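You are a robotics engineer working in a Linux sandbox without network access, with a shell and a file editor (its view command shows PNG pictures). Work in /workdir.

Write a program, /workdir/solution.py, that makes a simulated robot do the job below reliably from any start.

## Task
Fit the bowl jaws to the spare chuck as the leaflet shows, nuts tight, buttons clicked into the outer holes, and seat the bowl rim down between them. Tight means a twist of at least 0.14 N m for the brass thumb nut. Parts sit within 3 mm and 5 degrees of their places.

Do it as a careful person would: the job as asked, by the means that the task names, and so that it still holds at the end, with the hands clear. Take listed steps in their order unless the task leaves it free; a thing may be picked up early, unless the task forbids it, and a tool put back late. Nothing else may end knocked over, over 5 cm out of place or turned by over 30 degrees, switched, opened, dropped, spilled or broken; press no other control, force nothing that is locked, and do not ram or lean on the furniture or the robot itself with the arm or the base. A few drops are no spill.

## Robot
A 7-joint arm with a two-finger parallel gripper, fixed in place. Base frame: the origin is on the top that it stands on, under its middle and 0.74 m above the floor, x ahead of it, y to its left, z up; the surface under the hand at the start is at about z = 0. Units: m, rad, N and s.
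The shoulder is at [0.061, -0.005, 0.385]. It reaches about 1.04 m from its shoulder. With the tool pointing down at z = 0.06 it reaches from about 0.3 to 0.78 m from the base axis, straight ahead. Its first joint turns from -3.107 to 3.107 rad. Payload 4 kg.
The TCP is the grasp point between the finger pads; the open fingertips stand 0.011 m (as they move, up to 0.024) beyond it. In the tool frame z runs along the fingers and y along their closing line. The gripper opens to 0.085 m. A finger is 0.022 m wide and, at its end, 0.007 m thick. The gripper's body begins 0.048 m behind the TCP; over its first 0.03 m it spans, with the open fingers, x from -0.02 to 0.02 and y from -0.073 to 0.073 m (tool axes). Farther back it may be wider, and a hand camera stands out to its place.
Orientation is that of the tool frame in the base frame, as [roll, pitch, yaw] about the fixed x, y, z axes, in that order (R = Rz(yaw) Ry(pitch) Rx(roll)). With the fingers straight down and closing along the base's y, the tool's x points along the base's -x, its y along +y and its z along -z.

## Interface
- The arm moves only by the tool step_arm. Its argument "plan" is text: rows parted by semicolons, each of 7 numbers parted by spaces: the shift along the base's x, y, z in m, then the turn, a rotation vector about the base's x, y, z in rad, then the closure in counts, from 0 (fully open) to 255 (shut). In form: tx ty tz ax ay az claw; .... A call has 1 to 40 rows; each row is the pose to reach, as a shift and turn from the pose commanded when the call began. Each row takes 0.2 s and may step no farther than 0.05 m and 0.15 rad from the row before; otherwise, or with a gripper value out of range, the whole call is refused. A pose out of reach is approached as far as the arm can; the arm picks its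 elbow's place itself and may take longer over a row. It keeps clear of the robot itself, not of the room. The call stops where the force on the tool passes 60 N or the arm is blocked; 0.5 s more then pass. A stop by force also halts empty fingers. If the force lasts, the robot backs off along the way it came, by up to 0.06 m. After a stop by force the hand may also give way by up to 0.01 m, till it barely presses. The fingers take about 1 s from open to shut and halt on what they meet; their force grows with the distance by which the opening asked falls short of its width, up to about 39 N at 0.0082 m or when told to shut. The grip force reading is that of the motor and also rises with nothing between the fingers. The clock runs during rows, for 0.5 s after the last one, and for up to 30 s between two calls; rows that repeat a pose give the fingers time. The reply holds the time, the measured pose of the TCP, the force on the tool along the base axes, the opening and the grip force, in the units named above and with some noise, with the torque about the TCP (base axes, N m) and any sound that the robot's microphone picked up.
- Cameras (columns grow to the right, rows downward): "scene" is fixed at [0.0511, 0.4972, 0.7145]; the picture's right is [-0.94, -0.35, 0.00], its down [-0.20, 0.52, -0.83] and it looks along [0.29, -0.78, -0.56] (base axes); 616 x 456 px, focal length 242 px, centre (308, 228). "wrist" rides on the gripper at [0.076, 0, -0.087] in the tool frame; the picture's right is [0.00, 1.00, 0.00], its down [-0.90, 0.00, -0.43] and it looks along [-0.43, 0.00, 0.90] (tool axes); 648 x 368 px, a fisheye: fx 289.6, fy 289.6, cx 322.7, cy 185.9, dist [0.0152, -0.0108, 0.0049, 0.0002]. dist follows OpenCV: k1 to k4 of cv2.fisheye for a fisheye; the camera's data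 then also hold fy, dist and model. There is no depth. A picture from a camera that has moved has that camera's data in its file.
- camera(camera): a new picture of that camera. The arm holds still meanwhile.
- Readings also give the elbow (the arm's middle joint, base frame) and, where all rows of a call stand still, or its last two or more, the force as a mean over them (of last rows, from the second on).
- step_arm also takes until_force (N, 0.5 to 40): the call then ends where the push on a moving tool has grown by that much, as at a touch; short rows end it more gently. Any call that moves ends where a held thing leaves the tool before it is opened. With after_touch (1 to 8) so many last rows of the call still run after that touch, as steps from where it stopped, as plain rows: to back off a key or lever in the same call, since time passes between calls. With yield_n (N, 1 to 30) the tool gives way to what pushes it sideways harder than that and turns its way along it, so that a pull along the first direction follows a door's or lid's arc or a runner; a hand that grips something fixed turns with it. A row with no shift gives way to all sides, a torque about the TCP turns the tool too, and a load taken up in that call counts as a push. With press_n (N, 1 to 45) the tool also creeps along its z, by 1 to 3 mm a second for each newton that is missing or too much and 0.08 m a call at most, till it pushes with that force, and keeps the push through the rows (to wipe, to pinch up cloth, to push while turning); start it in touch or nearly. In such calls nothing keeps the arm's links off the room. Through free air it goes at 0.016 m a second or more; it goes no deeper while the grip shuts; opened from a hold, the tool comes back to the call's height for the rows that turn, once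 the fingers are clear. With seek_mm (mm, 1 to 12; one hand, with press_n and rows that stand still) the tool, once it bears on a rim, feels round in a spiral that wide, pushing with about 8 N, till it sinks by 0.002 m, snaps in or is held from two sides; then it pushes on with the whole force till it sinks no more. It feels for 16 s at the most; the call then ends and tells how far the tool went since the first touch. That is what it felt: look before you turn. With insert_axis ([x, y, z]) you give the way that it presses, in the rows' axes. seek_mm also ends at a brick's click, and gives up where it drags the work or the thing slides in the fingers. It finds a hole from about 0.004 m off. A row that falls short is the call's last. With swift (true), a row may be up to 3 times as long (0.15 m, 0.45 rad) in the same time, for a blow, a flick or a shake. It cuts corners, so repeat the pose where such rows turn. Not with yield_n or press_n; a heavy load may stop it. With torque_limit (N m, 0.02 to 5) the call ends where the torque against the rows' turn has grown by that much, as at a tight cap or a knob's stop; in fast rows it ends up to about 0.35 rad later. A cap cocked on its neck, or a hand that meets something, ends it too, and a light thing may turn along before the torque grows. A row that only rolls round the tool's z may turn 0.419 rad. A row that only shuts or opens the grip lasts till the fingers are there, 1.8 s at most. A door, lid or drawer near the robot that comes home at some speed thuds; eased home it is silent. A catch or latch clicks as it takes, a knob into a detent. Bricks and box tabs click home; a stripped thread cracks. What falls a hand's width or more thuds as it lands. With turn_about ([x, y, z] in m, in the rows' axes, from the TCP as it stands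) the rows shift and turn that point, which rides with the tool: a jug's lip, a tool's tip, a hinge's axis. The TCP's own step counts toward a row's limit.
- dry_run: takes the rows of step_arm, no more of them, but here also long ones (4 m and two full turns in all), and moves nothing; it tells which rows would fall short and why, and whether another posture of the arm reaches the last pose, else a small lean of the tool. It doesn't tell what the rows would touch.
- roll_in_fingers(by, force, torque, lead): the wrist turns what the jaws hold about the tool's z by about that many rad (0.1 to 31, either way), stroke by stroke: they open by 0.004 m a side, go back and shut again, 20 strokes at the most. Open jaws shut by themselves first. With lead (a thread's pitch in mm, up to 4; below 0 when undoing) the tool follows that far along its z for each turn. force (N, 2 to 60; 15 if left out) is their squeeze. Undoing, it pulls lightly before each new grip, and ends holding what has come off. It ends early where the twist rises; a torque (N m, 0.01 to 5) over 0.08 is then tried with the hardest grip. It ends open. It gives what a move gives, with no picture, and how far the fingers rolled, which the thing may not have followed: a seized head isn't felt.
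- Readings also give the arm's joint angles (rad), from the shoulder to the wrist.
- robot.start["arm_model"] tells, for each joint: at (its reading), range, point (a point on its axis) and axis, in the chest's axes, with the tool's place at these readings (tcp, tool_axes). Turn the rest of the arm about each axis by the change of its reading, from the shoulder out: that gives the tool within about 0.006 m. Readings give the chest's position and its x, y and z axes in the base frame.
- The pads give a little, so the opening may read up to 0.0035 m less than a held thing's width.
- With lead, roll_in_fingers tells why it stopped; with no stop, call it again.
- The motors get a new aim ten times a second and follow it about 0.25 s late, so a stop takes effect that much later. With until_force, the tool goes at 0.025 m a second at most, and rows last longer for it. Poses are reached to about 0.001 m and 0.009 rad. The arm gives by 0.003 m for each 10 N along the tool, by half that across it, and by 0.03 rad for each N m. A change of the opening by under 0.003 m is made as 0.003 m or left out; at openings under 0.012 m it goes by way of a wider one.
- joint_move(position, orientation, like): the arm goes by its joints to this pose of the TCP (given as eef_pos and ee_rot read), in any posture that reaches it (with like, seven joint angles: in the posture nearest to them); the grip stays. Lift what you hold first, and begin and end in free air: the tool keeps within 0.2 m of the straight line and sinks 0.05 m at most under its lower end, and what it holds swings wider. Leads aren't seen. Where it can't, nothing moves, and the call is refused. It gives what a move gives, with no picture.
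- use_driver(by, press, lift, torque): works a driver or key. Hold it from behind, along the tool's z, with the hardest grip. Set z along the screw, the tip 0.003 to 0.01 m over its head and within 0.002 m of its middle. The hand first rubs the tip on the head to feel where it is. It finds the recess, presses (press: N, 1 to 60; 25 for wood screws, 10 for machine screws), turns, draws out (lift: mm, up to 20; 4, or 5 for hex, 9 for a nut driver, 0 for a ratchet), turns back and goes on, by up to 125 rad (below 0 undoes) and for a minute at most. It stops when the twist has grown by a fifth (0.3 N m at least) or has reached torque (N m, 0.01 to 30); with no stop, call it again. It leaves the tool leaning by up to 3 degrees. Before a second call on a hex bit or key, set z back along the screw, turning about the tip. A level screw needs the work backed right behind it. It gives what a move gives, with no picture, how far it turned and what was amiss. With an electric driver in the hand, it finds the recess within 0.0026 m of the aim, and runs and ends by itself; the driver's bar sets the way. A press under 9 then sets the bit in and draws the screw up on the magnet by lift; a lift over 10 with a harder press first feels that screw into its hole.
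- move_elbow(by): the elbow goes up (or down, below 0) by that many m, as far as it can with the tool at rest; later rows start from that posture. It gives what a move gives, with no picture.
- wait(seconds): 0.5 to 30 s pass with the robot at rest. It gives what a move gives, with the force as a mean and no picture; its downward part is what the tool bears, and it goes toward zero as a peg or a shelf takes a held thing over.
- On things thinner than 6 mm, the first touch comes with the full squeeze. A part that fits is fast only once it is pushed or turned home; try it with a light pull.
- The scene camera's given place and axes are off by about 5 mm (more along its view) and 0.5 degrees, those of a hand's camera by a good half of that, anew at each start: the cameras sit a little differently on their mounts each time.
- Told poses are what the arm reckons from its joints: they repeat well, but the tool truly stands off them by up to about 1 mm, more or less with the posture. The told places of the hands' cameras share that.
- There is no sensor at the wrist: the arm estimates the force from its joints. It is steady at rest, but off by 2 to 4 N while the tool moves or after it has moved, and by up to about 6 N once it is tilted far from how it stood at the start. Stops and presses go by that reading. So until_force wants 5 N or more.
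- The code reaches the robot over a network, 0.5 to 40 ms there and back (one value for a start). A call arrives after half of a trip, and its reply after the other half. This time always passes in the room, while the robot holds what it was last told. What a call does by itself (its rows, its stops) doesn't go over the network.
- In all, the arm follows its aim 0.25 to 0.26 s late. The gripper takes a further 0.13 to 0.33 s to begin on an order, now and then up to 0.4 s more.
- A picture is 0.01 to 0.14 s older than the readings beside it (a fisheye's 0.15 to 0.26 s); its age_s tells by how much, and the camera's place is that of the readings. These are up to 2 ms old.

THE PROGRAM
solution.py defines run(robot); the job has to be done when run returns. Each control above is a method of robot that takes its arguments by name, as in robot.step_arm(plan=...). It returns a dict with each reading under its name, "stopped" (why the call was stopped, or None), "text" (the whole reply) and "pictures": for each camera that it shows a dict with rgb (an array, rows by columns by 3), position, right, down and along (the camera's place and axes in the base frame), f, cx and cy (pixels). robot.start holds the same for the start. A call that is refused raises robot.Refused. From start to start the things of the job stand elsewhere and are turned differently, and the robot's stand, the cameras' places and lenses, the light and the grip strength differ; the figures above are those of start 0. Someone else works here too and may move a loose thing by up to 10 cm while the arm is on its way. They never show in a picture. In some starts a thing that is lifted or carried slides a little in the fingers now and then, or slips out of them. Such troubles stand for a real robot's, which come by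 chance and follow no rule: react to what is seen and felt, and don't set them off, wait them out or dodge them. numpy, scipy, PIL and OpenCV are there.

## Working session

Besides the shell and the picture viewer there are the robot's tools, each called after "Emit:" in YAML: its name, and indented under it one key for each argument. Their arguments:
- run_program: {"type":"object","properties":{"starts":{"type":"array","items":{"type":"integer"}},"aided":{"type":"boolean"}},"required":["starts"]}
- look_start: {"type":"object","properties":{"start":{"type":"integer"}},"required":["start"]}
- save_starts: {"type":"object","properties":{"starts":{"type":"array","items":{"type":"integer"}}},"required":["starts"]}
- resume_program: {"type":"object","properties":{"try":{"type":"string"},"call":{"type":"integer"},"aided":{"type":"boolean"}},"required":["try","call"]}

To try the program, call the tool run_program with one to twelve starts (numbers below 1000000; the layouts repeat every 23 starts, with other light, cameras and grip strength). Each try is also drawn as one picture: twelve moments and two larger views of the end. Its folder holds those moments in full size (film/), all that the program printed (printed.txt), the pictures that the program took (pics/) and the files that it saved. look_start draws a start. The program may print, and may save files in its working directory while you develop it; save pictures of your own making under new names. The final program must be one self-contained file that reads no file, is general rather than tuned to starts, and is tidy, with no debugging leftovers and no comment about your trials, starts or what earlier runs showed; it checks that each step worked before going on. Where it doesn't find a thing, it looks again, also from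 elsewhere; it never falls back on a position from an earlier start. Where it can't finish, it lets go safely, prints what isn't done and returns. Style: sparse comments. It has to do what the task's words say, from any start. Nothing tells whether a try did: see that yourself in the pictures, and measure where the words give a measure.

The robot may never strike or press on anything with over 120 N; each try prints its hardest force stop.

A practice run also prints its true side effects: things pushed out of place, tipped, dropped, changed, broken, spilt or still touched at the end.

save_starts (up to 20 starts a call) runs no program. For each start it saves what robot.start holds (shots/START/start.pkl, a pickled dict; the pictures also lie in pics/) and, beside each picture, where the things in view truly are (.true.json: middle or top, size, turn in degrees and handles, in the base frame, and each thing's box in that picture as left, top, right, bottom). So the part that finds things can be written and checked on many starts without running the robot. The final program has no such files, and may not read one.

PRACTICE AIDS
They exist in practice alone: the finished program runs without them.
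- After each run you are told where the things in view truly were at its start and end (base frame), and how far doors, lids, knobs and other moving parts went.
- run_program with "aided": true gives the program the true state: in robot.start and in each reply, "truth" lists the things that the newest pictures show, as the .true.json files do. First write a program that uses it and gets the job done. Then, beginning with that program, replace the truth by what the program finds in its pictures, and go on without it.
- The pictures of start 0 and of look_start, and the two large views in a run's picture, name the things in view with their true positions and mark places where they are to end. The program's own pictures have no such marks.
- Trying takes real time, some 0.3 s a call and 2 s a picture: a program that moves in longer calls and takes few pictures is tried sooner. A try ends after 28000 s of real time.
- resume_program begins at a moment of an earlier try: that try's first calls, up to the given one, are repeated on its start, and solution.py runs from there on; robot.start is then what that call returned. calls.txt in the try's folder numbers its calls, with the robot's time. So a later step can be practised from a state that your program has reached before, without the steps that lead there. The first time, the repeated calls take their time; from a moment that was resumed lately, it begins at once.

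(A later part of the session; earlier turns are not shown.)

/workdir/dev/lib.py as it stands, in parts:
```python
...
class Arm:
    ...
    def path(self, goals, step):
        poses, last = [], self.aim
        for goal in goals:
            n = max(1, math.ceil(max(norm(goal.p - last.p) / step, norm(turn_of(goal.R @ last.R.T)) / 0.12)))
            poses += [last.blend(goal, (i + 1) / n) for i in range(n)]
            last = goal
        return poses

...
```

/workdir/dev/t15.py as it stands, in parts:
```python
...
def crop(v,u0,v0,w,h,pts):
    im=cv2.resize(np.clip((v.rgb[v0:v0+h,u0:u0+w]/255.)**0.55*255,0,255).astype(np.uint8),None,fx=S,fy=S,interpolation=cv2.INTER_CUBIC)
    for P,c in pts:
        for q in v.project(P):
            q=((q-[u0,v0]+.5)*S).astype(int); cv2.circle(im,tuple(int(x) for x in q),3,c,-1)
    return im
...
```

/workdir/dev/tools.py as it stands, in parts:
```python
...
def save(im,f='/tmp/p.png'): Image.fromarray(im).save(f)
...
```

View /workdir/runs/045_start207/film.png

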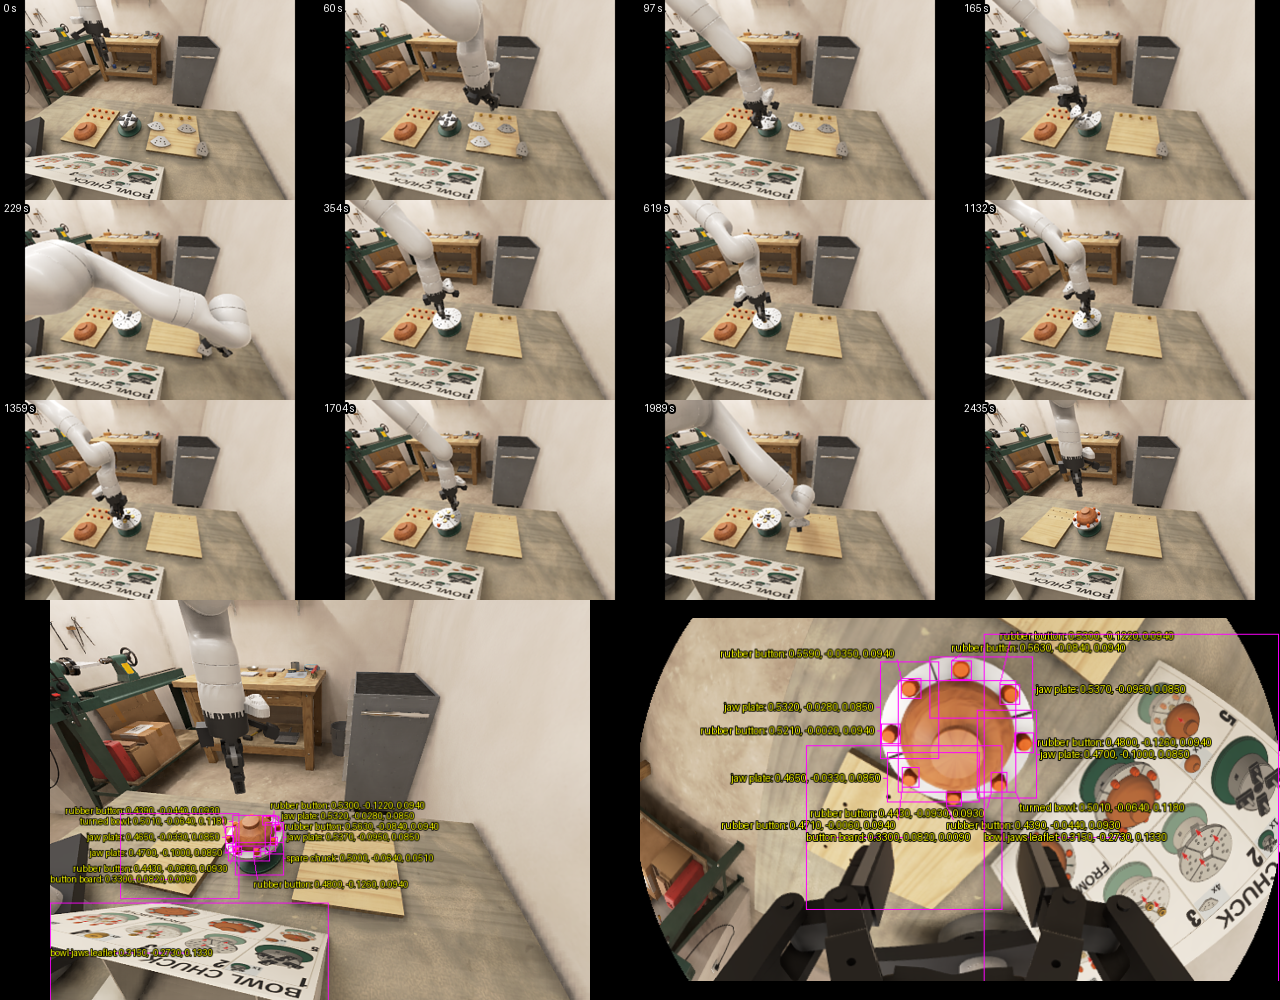

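```bash
cd /workdir; python3 - <<'E'
from PIL import Image, ImageDraw
items=[(207,1107),(207,1110),(207,1130),(207,847),(202,726),(202,729),(202,746),(202,715)]
W,H=648,368
im=Image.new('RGB',(W*2,H*4))
for i,(s,n) in enumerate(items):
    p=Image.open(f'runs/045_start{s}/pics/{n}_wrist.png').convert('RGB').resize((W,H))
    ImageDraw.Draw(p).text((5,5),f'{s}/{n}',fill=(255,255,0))
    im.paste(p,((i%2)*W,(i//2)*H))
im.save('/tmp/nuts2.png')
E
```

```text
(no output)
```

View /tmp/nuts2.png

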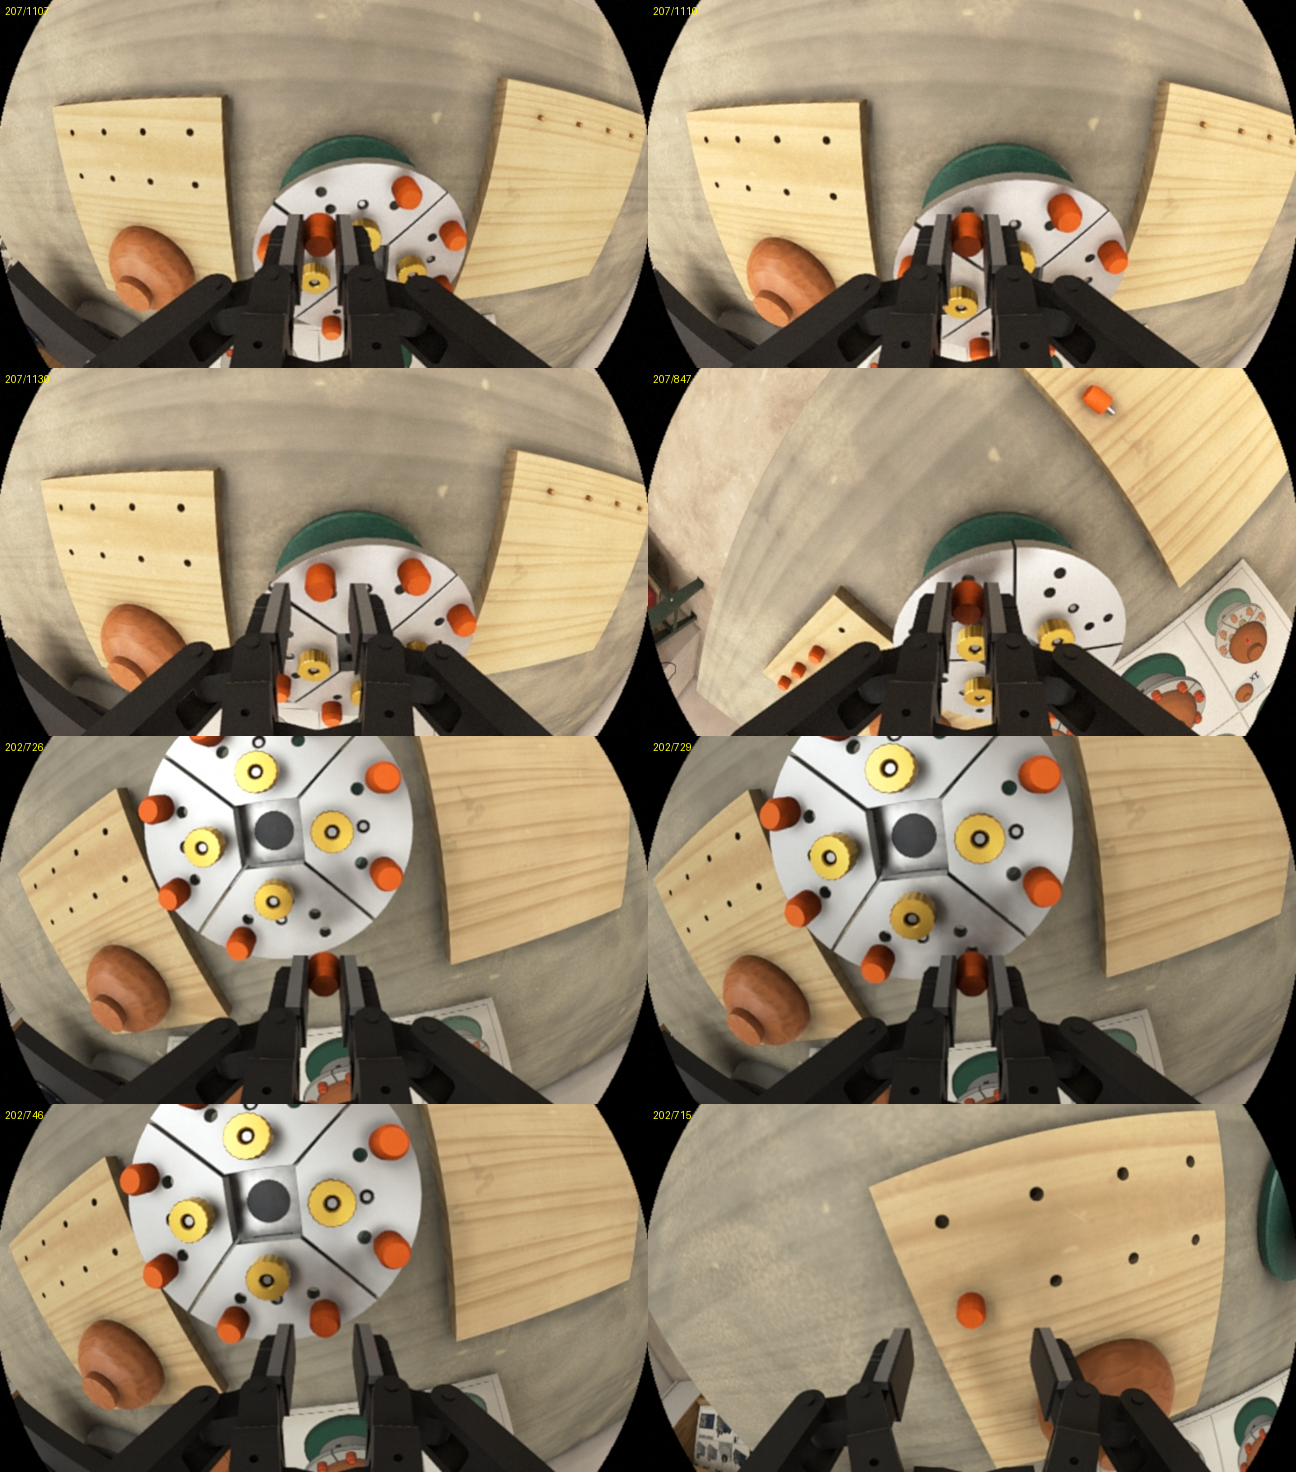

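```bash
cd /workdir; ls runs/045_start207/pics | grep png | sort -n | awk -F_ '$1>=412 && $1<=1070' | tr '\n' ' '; echo; python3 - <<'E'
from PIL import Image, ImageDraw
import glob,os
fs=sorted(glob.glob('runs/045_start207/pics/*.png'),key=lambda f:int(os.path.basename(f).split('_')[0]))
fs=[f for f in fs if 430<=int(os.path.basename(f).split('_')[0])<=850]
print(len(fs))
W,H=324,184
cols=5
rows=(len(fs)+cols-1)//cols
im=Image.new('RGB',(W*cols,H*rows))
for i,f in enumerate(fs):
    p=Image.open(f).convert('RGB').resize((W,H))
    ImageDraw.Draw(p).text((5,5),os.path.basename(f),fill=(0,0,255))
    im.paste(p,((i%cols)*W,(i//cols)*H))
im.save('/tmp/b207.png');print(im.size)
E
```

```text
414_wrist.png 419_wrist.png 422_wrist.png 431_wrist.png 434_wrist.png 443_wrist.png 452_wrist.png 461_wrist.png 472_wrist.png 478_wrist.png 481_wrist.png 492_wrist.png 495_wrist.png 512_wrist.png 518_wrist.png 521_wrist.png 532_wrist.png 536_wrist.png 562_wrist.png 597_wrist.png 600_wrist.png 610_wrist.png 613_wrist.png 639_wrist.png 674_wrist.png 677_wrist.png 687_wrist.png 690_wrist.png 711_wrist.png 746_wrist.png 749_wrist.png 759_wrist.png 762_wrist.png 787_wrist.png 791_wrist.png 794_wrist.png 801_wrist.png 805_wrist.png 808_wrist.png 830_wrist.png 833_wrist.png 844_wrist.png 847_wrist.png 860_wrist.png 866_wrist.png 869_wrist.png 880_wrist.png 883_wrist.png 901_wrist.png 907_wrist.png 910_wrist.png 920_wrist.png 923_wrist.png 940_wrist.png 946_wrist.png 949_wrist.png 960_wrist.png 963_wrist.png 987_wrist.png 993_wrist.png 996_wrist.png 1007_wrist.png 1010_wrist.png 1026_wrist.png 1032_wrist.png 1035_wrist.png 1044_wrist.png 1047_wrist.png 1062_wrist.png 1066_wrist.png 1069_wrist.png 
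40
(1620, 1472)
```

View /tmp/b207.png

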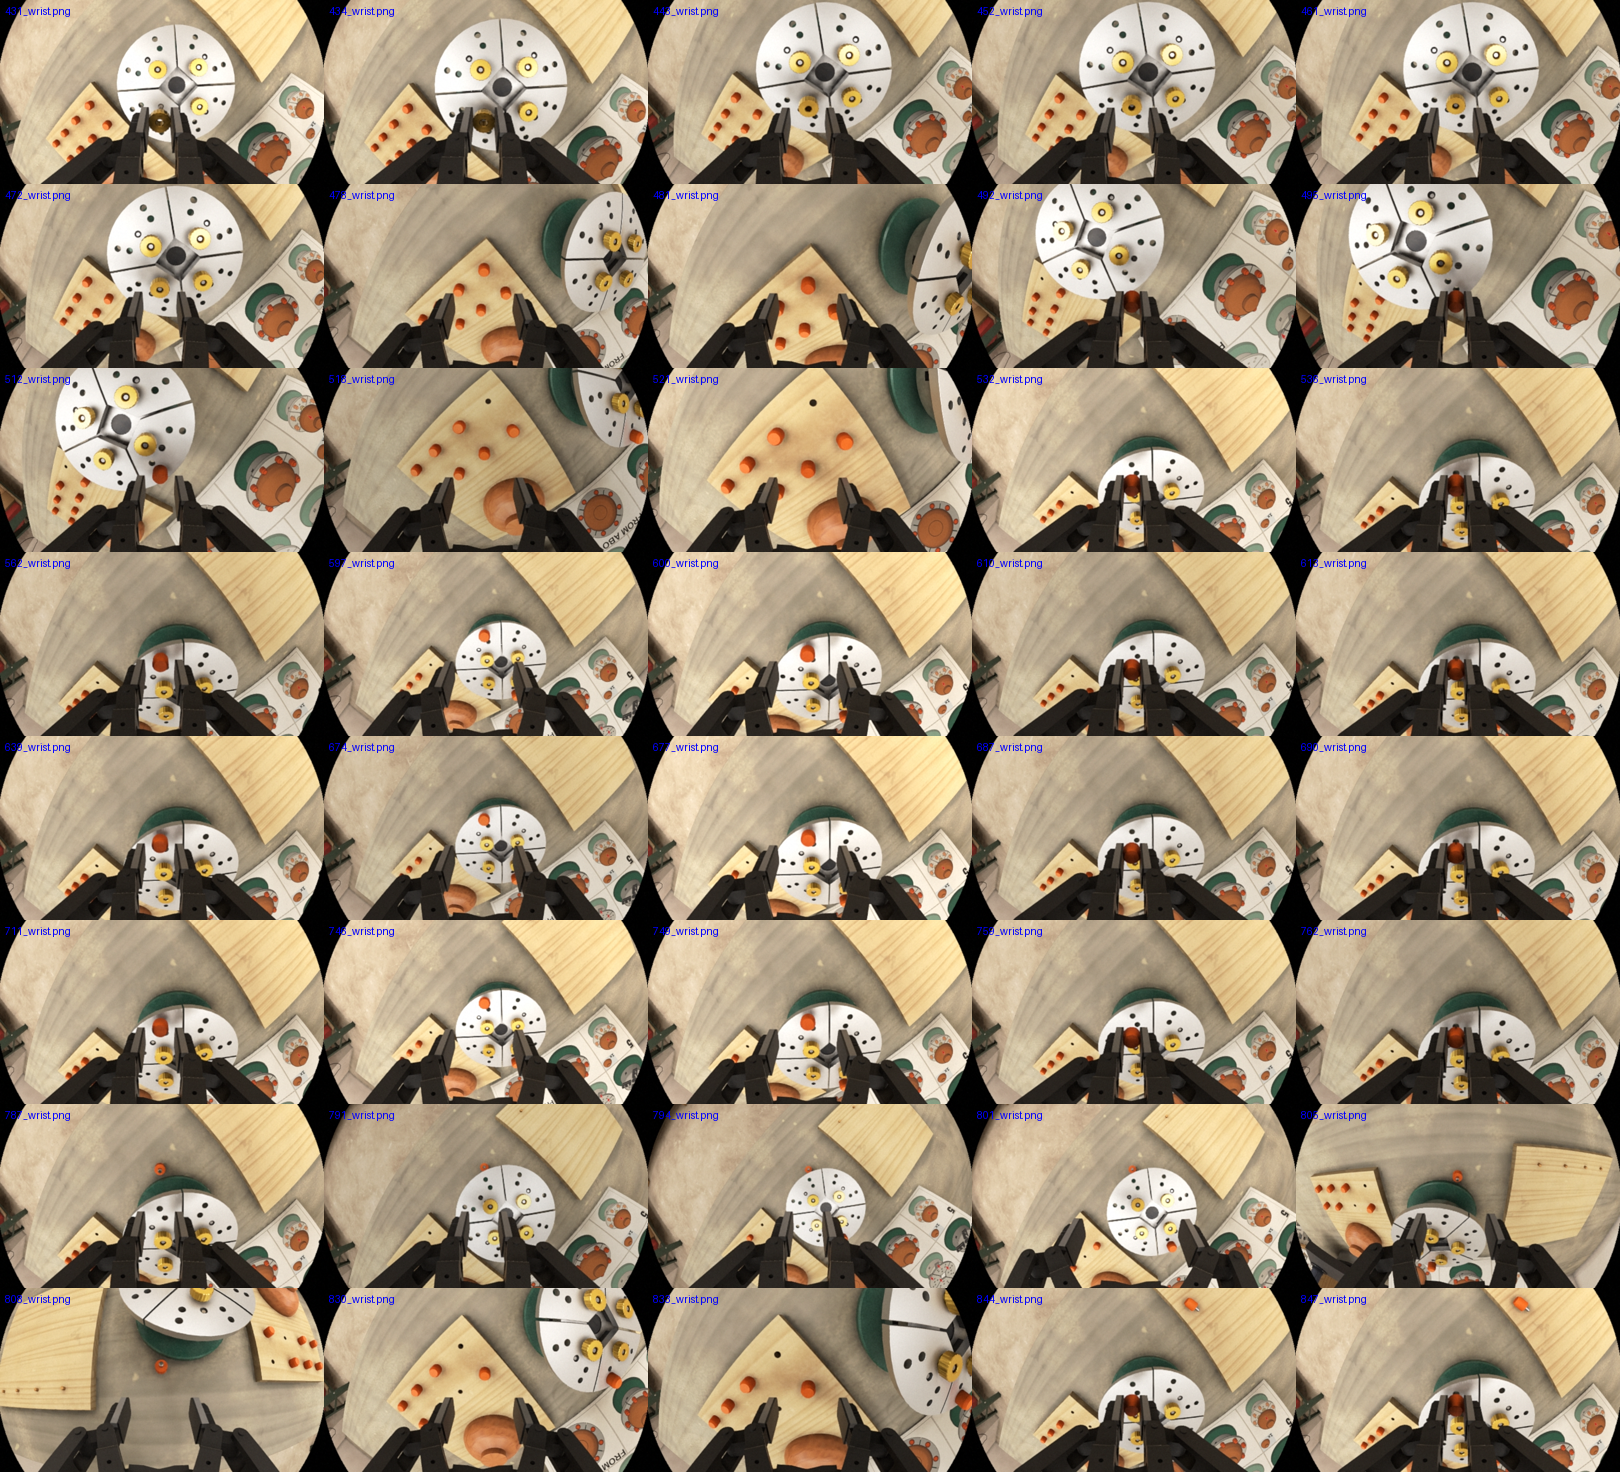

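```bash
cd /workdir; python3 - <<'E'
from PIL import Image, ImageDraw
ns=[495,512,532,536,562,597,600,610,613,639,677,690,711,749,762,787,844,847,860,883]
W,H=320,320
cols=5
im=Image.new('RGB',(W*cols,H*4))
for i,n in enumerate(ns):
    p=Image.open(f'runs/045_start207/pics/{n}_wrist.png').convert('RGB').crop((262,160,382,280)).resize((W,H),Image.LANCZOS)
    ImageDraw.Draw(p).text((5,5),str(n),fill=(0,0,255))
    im.paste(p,((i%cols)*W,(i//cols)*H))
im.save('/tmp/b207z.png')
E
sed -n 522,600p runs/045_start207/calls.txt | tr '\n' ';'; grep -n "def " solution.py | sed -n 1,200p | grep -i -E "button|press|click"
```

```text
522 1667.8 s step_arm;523 1668.9 s step_arm;524 1670.0 s step_arm;525 1671.1 s step_arm;526 1672.2 s step_arm;527 1673.3 s step_arm;528 1674.5 s step_arm;529 1675.5 s step_arm;530 1676.7 s step_arm;531 1677.8 s step_arm;532 1680.2 s step_arm;533 1681.8 s step_arm;534 1683.5 s step_arm;535 1684.5 s wait;536 1685.6 s step_arm;537 1687.3 s step_arm;538 1689.2 s step_arm;539 1690.0 s joint_move;540 1691.0 s wait;541 1691.0 s camera;542 1694.2 s step_arm;543 1695.2 s wait;544 1695.2 s camera;545 1699.8 s step_arm;546 1700.9 s step_arm;547 1702.6 s step_arm;548 1704.3 s step_arm;549 1706.0 s step_arm;550 1707.5 s step_arm;551 1708.5 s joint_move;552 1709.5 s wait;553 1709.5 s camera;554 1711.1 s step_arm;555 1712.1 s wait;556 1712.1 s camera;557 1713.3 s step_arm;558 1716.9 s step_arm;559 1718.0 s step_arm;560 1719.1 s step_arm;561 1720.2 s step_arm;562 1721.3 s step_arm;563 1722.4 s step_arm;564 1723.5 s step_arm;565 1724.6 s step_arm;566 1725.7 s step_arm;567 1726.8 s step_arm;568 1727.9 s step_arm;569 1729.0 s step_arm;570 1730.1 s step_arm;571 1731.2 s step_arm;572 1732.3 s step_arm;573 1733.4 s step_arm;574 1734.5 s step_arm;575 1735.6 s step_arm;576 1736.7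 s step_arm;577 1737.8 s step_arm;578 1739.7 s step_arm;579 1741.2 s step_arm;580 1742.7 s step_arm;581 1743.7 s wait;582 1743.7 s camera;583 1744.6 s joint_move;584 1746.3 s step_arm;585 1747.4 s step_arm;586 1749.5 s step_arm;587 1750.6 s step_arm;588 1751.7 s step_arm;589 1752.8 s step_arm;590 1753.9 s step_arm;591 1755.0 s step_arm;592 1756.1 s step_arm;593 1757.2 s step_arm;594 1758.3 s step_arm;595 1759.4 s step_arm;596 1760.5 s step_arm;597 1761.6 s step_arm;598 1762.7 s step_arm;599 1763.8 s step_arm;600 1764.9 s step_arm;1785:    def press(self, rest, force, floor):
1797:    def fit_button(self, seat):
```

View /tmp/b207z.png

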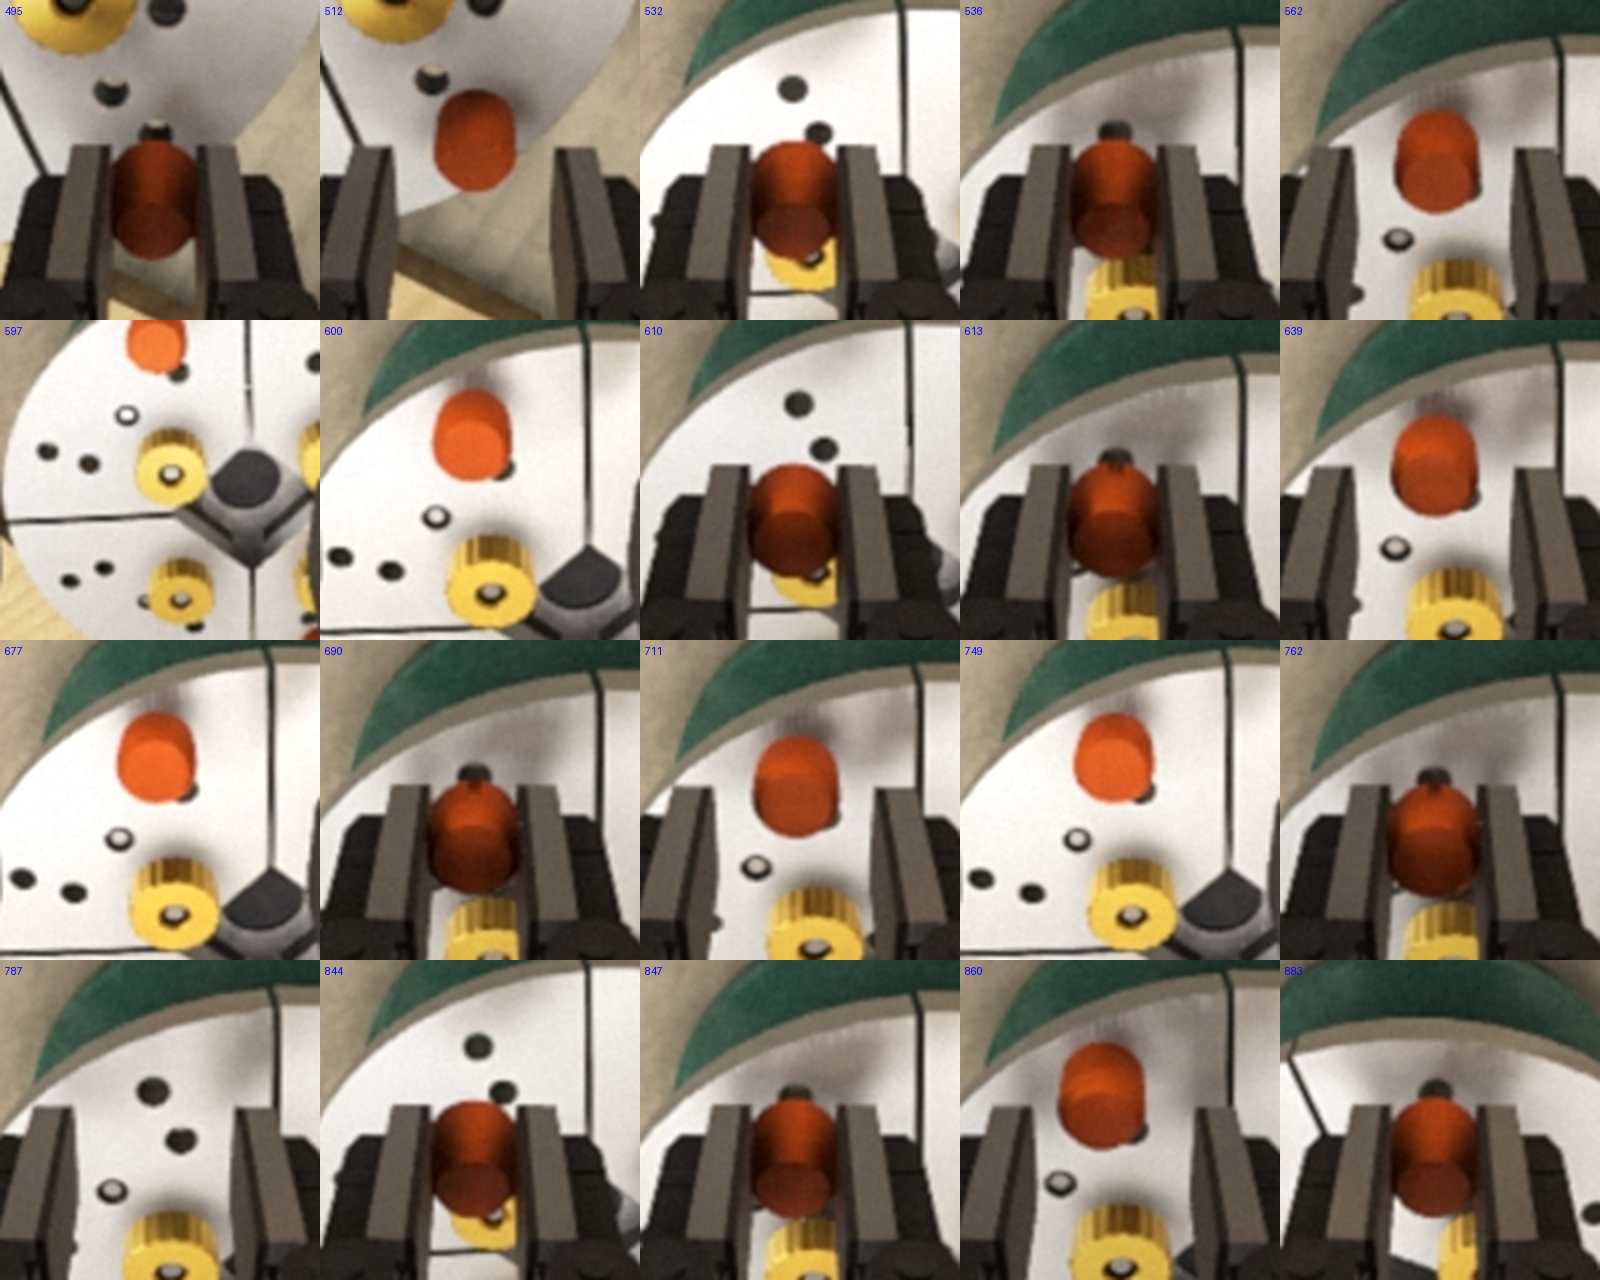

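```bash
cd /workdir; wc -l solution.py; sed -n 1690,1960p solution.py
```

```text
1944 solution.py
    def above(self, seat):
        """How far the held part stands above its seat."""
        return ((self.arm.pose @ self.held)(self.kind.middle) - seat(self.kind.middle))[2]

    def lower(self, seat, within, step):
        """Lowers the held part onto its seat; where it stands higher than it should, feels round for the hole."""
        arm = self.arm
        self.touch(-(self.above(seat) + 0.002) * Z, step)
        before = arm.pose
        if self.above(seat) > within:
            arm.send([arm.aim] * 3, press_n=9, seek_mm=3, insert_axis=[0, 0, -1])
            self.check_grip()
        astray = apart(arm.pose.p, before.p) > 3.5 * MM or norm(turn_of(arm.pose.R @ before.R.T)) > 2 * DEG
        if astray or self.above(seat) > within:
            raise Setback('the %s does not go onto its seat' % self.kind.name)

    def inspect(self, kind, seat):
        """Looks at a round part in its seat. Gives the seat, and the part's height over it and its tilt."""
        foot = kind.height * Z
        shape = functools.partial(placed, kind.shape, Pose(foot))
        side, tilt = {NUT: (0.0001, 0), BUTTON: (0.0004, 0.1), BOWL: (0.002, 0.03)}[kind]
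        for distance in (None, 0.18, 0.24):
            view = self.view_of(seat.p, distance + kind.radius) if distance else self.look()
            if view is None:
                continue
            seat = self.sight(view, Part(kind, seat)) @ seat
            fits = [Fit([view], shape, Pose(seat.p - foot + h * Z), [side, side, 0.004, tilt, tilt, 0])
                    for h in (0, 0.003, 0.006)]
            fit = max(fits, key=lambda f: f.match)
            if fit.holds(0.4, 40):
                return seat, fit.pose(foot)[2] - seat.p[2], fit.pose.tilt
        raise Setback('the %s is not on its seat' % kind.name)

    def fit_plate(self, seat):
        seat = self.offer(seat, 0.027)
        self.lower(seat, 2 * MM, 0.002)
        self.release()
        view = self.look()
        seat = self.sight(view) @ seat
        flat, free = (Fit([view], plate_shape, seat, loose) for loose in (LEVEL, FREE))
        if flat.match < max(0.45, free.match - 0.15) or norm(flat.pose(PLATE_MID) - seat(PLATE_MID)) > 2.5 * MM:
            self.room.loose.append(Part(PLATE, free.pose))
            raise Setback('a jaw plate is not flat on its slide')
        return Fit([view], deck_shape, seat, [0.0006, 0.0006, 0, 0, 0, 0.02], (2, 1.5)).pose

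    def survey_nut(self, seat):
        """Looks at a nut on its stud from straight above. Gives its seat and its height over it."""
        self.travel(Pose(seat.p + (tip_length(2 * NUT_R) + 0.017) * Z, hand_axes(self.arm.kin.azimuth(seat.p))))
        return self.inspect(NUT, seat)[:2]

    def straddle(self, top):
        """Puts the open fingers round a nut's head."""
        place = Pose(top + (tip_length(2 * NUT_R) - 0.008) * Z, hand_axes(self.arm.kin.azimuth(top)))
        if apart(self.arm.pose.p, place.p) > 3 * MM:
            self.travel(place.shifted(0.025 * Z))
        self.move(place, step=0.005, exact=True)
        return place

    def fit_nut(self, seat):
        arm, tight = self.arm, False
        seat = self.offer(seat, 0.017)
        self.lower(seat, 8.5 * MM, 0.0012)
        self.release(0.02)
        for _ in range(8):
            seat, height = self.survey_nut(seat)
            if height > 9.5 * MM:
                raise Setback('a thumb nut is not on its stud')
            if tight and height < 1.5 * MM:
                return seat
            place = self.straddle(seat.p)
            tight = arm.screw(31, 0.17)
            if tight:
                self.move(Pose(place.p, arm.pose.R), exact=True)
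                arm.screw(2, 0.3)
            self.rise(0.025 * Z, 0.008)
        raise Failed('a thumb nut does not come tight')

    def undo_nut(self, seat):
        """Unscrews a nut, and ends holding it."""
        arm, grip = self.arm, GRIPS[NUT][0]
        arm.grip(grip.opening)
        for _ in range(6):
            seat, height = self.survey_nut(seat)
            place = self.straddle(seat.p + height * Z)
            arm.screw(-31, 0.6)
            off = arm.gap < grip.width + 2.5 * MM
            if off:
                arm.claw = 255
                self.room.fitted = [part for part in self.room.fitted if norm(part.middle - seat.p) > 5 * MM]
                self.kind, self.grip, self.held = NUT, grip, place.inv() @ seat.shifted(height * Z)
            self.rise(0.025 * Z, 0.004)
            if off:
                return
        raise Failed('a thumb nut does not come off')

    def press(self, rest, force, floor):
        """Pushes straight down till a click, a force or a height, and eases off."""
        arm, clicks, since_click = self.arm, self.arm.clicks, 0
        for _ in range(40):
            load = arm.force - rest
            since_click += arm.clicks > clicks
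            if since_click > 2 or load[2] > force or arm.pose.p[2] < floor:
                break
            arm.shift(0.15 * MM * load * [1, 1, 0] - 1.5 * MM * Z, rest=2)
            self.check_grip()
        arm.move(Pose(arm.pose.p, arm.aim.R), step=0.004)

    def fit_button(self, seat):
        arm = self.arm
        seat = self.offer(seat, 0.014)
        rest, R, arm.clicks = arm.force, hand_axes(heading(arm.pose.R[:, 0])), 0
        self.lower(seat, 8.6 * MM, 0.001)
        self.press(rest, 38, arm.pose.p[2] - self.above(seat) - 2.5 * MM)
        self.release(0.02)
        for attempt in range(4):
            seat, height, tilt = self.inspect(BUTTON, seat)
            if arm.clicks and height < 1.5 * MM and tilt < (2.5 + attempt) * DEG:
                self.room.unproven = [p for p in self.room.unproven if apart(p, seat.p) > 0.04]
                return seat
            over = Pose(seat.p + tip_length(0) * Z, R)
            self.travel(over.shifted((height + 0.012) * Z))
            arm.grip(0)
            self.move(over.shifted((height + 0.006) * Z), exact=True)
            rest = arm.force
            self.touch(-0.01 * Z, 0.001)
            self.press(rest, 25 if arm.clicks else 50, over.p[2] - 3 * MM)
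            proud = arm.pose.p[2] - over.p[2]
            self.move(over.shifted(0.014 * Z), step=0.005)
            arm.grip(0.03)
            if not arm.clicks:
                self.reject(seat, proud)
        raise Setback('a button does not go home')

    def reject(self, seat, proud):
        """Marks a button that has not clicked to be taken out. If it sits loose, the plate is upside down."""
        room = self.room
        room.loose.append(Part(BUTTON, seat.shifted(max(proud, 0) * Z)))
        plate = min(room.parts(PLATE, True), key=lambda part: apart(part.middle, seat.p))
        if proud > 1.5 * MM or near_any(plate.middle, [button.middle for button in room.parts(BUTTON, True)], 0.04):
            raise Setback('a button has not clicked in')
        self.overturned += 1
        if self.overturned > 4:
            raise Failed('the buttons do not click into a jaw plate')
        room.fitted[room.fitted.index(plate)] = Part(OVERTURNED, plate.pose)
        raise Setback('a jaw plate is upside down')

    def fit_bowl(self, seat):
        seat = self.offer(seat, 0.024)
        self.lower(seat, 2.5 * MM, 0.0015)
        self.release(0.05)
        seat, height, tilt = self.inspect(BOWL, seat)
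        if height > 3 * MM or tilt > 3 * DEG:
            raise Setback('the bowl is not seated')
        return seat

    def account(self, kind, home):
        """Looks for the parts of a kind that have gone astray; far and wide if none is left."""
        room = self.room
        if self.last_seen is not None:
            self.search([kind], self.about(self.last_seen))
        self.last_seen = None
        if not room.parts(kind):
            self.search([kind], self.about(room.boards[home].p) + self.about(room.chuck.p))
        if not room.parts(kind):
            self.search([kind], self.circle(room.chuck.p, 0.055, 6, 0.028) + self.circle(room.chuck.p, 0.33, 8))
        if not room.parts(kind):
            self.fruitless += 1
            raise (Setback if self.fruitless < 3 else Failed)('a %s is not to be found' % kind.name)

    def free(self, plate):
        """Takes a step toward clearing a fitted plate of all that is on it, and tells whether it is now free."""
        room = self.room
        nuts = [nut for nut in room.parts(NUT, True) if apart(nut.middle, plate.middle) < 0.02]
        if self.held is not None:
            self.park()
        elif any(apart(button.middle, plate.middle) < 0.04 for button in room.parts(BUTTON)):
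            self.pick(BUTTON)
        elif nuts:
            self.undo_nut(nuts[0].pose)
        else:
            room.fitted.remove(plate)
            room.loose.append(plate)
            self.undropped = []
        return plate in room.loose

    def advance(self):
        """Brings the next part nearer to its seat, and tells whether it is now fitted."""
        room = self.room
        wrong = [part for part in room.fitted if part.kind is OVERTURNED]
        if wrong:
            return self.free(wrong[0])
        kind, home, fit = next(step for step in (
            (PLATE, JAW_BOARD, self.fit_plate), (NUT, JAW_BOARD, self.fit_nut), (BUTTON, BUTTON_BOARD, self.fit_button),
            (BOWL, BUTTON_BOARD, self.fit_bowl)) if room.unfitted(step[0]))
        if self.held is None:
            self.account(kind, home)
            self.pick(kind)
            self.offers = 0
        if self.held is None:
            return False
        self.offers += 1
        ready = self.grip.square and not room.sheltered(self.source) and self.offers < 3
        seat = ready and self.planner.seating(kind, self.grip, self.held)
        if seat:
            part = Part(kind, fit(seat))
            room.fitted.append(part)
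            if kind is PLATE and self.undropped is not None and not near_any(self.source, self.undropped, 0.01):
                room.unproven.append(part.middle)
            self.tried, self.last_seen = [], None
        elif self.offers < 5:
            self.park()
        else:
            self.let_go()
        return bool(seat)

    def persist(self, tries, step):
        """Repeats a step till it tells that it is done, and gets clear after each setback."""
        trouble = 'a part could not be brought to its seat'
        for _ in range(tries):
            try:
                if step():
                    return
            except Setback as why:
                trouble = str(why)
                print('Trying again: %s.' % trouble)
                self.arm.pause()
                if self.held is None:
                    self.let_go()
                else:
                    self.back_off(0.03, 0.005)
        raise Failed(trouble)

    def do(self):
        self.persist(3, self.find_work)
        while any(map(self.room.unfitted, KINDS)):
            self.persist(24, self.advance)

    def withdraw(self):
        """Leaves the hand empty and clear of the work."""
        if self.held is not None:
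            with contextlib.suppress(Setback):
                self.park()
        self.let_go()
        self.arm.move(self.planner.raised(self.arm.aim, 0.28))


def run(robot):
    job = Job(robot)
    try:
        job.do()
        print('The jaws are fitted and the bowl is seated.')
    except (Failed, robot.Refused) as why:
        left = [(job.room.unfitted(kind), kind.name) for kind in KINDS]
        print('Stopped: %s. Not fitted: %s.' % (why, ', '.join('%d x %s' % item for item in left if item[0])))
    job.withdraw()
```

```bash
cd /workdir; ls dev dev/src; cat dev/build.sh build.sh 2>/dev/null; grep -l "has not clicked" runs/*/printed.txt | while read f; do echo $f $(grep -c "has not clicked" $f); done
```

```text
dev:
G0.pkl
arm0.py
ba.py
base.py
build.sh
devwrap.py
e1.py
e2.py
e3.py
e4.py
ed.py
ex1.py
ex10.py
ex11.py
ex12.py
ex13.py
ex14.py
ex15.py
ex16.py
ex17.py
ex18.py
ex19.py
ex2.py
ex20.py
ex21.py
ex22.py
ex23.py
ex24.py
ex25.py
ex26.py
ex27.py
ex3.py
ex4.py
ex5.py
ex6.py
ex7.py
ex8.py
ex9.py
exlib.py
expick.py
final_035.py
final_045.py
lg.sh
lib.py
lib_old.py
mkres.py
mont.py
n1.py
n10.py
n11.py
n12.py
n2.py
n3.py
n4.py
n5.py
n6.py
n7.py
n8.py
n9.py
notes.sh
plates.pkl
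plates_tail.py
q.py
rooms.pkl
s1.py
s2.py
s3.py
s4.py
s5.py
s6.py
s7.py
src
src_022
src_027
src_029
src_031
src_034
src_035
src_045
survey.py
t1.py
t10.py
t11.py
t12.py
t13.py
t14.py
t15.py
t16.py
t17.py
t18.py
t19.py
t2.py
t20.py
t21.py
t22.py
t23.py
t24.py
t25.py
t26.py
t27.py
t28.py
t29.py
t3.py
t30.py
t31.py
t32.py
t33.py
t34.py
t35.py
t4.py
t5.py
t6.py
t7.py
t8.py
t9.py
tools.py
vm.py

dev/src:
a_geom.py
b_arm.py
c_view.py
d_shapes.py
e_find.py
f_room.py
g_plan.py
h_hand.py
i_job.py
#!/bin/bash
# build.sh [experiment.py] : dev build with the spy wrapper; build.sh final : the clean program
cd /workdir/dev
if [ "$1" = final ]; then cat src/*.py | grep -v '^ *note(' > ../solution.py; else cat src/*.py $@ devwrap.py > ../solution.py; fi
cat src/*.py > lib.py
python3 -m py_compile ../solution.py
runs/041_start189/printed.txt 1
runs/043_start654/printed.txt 1
runs/045_start207/printed.txt 3
```

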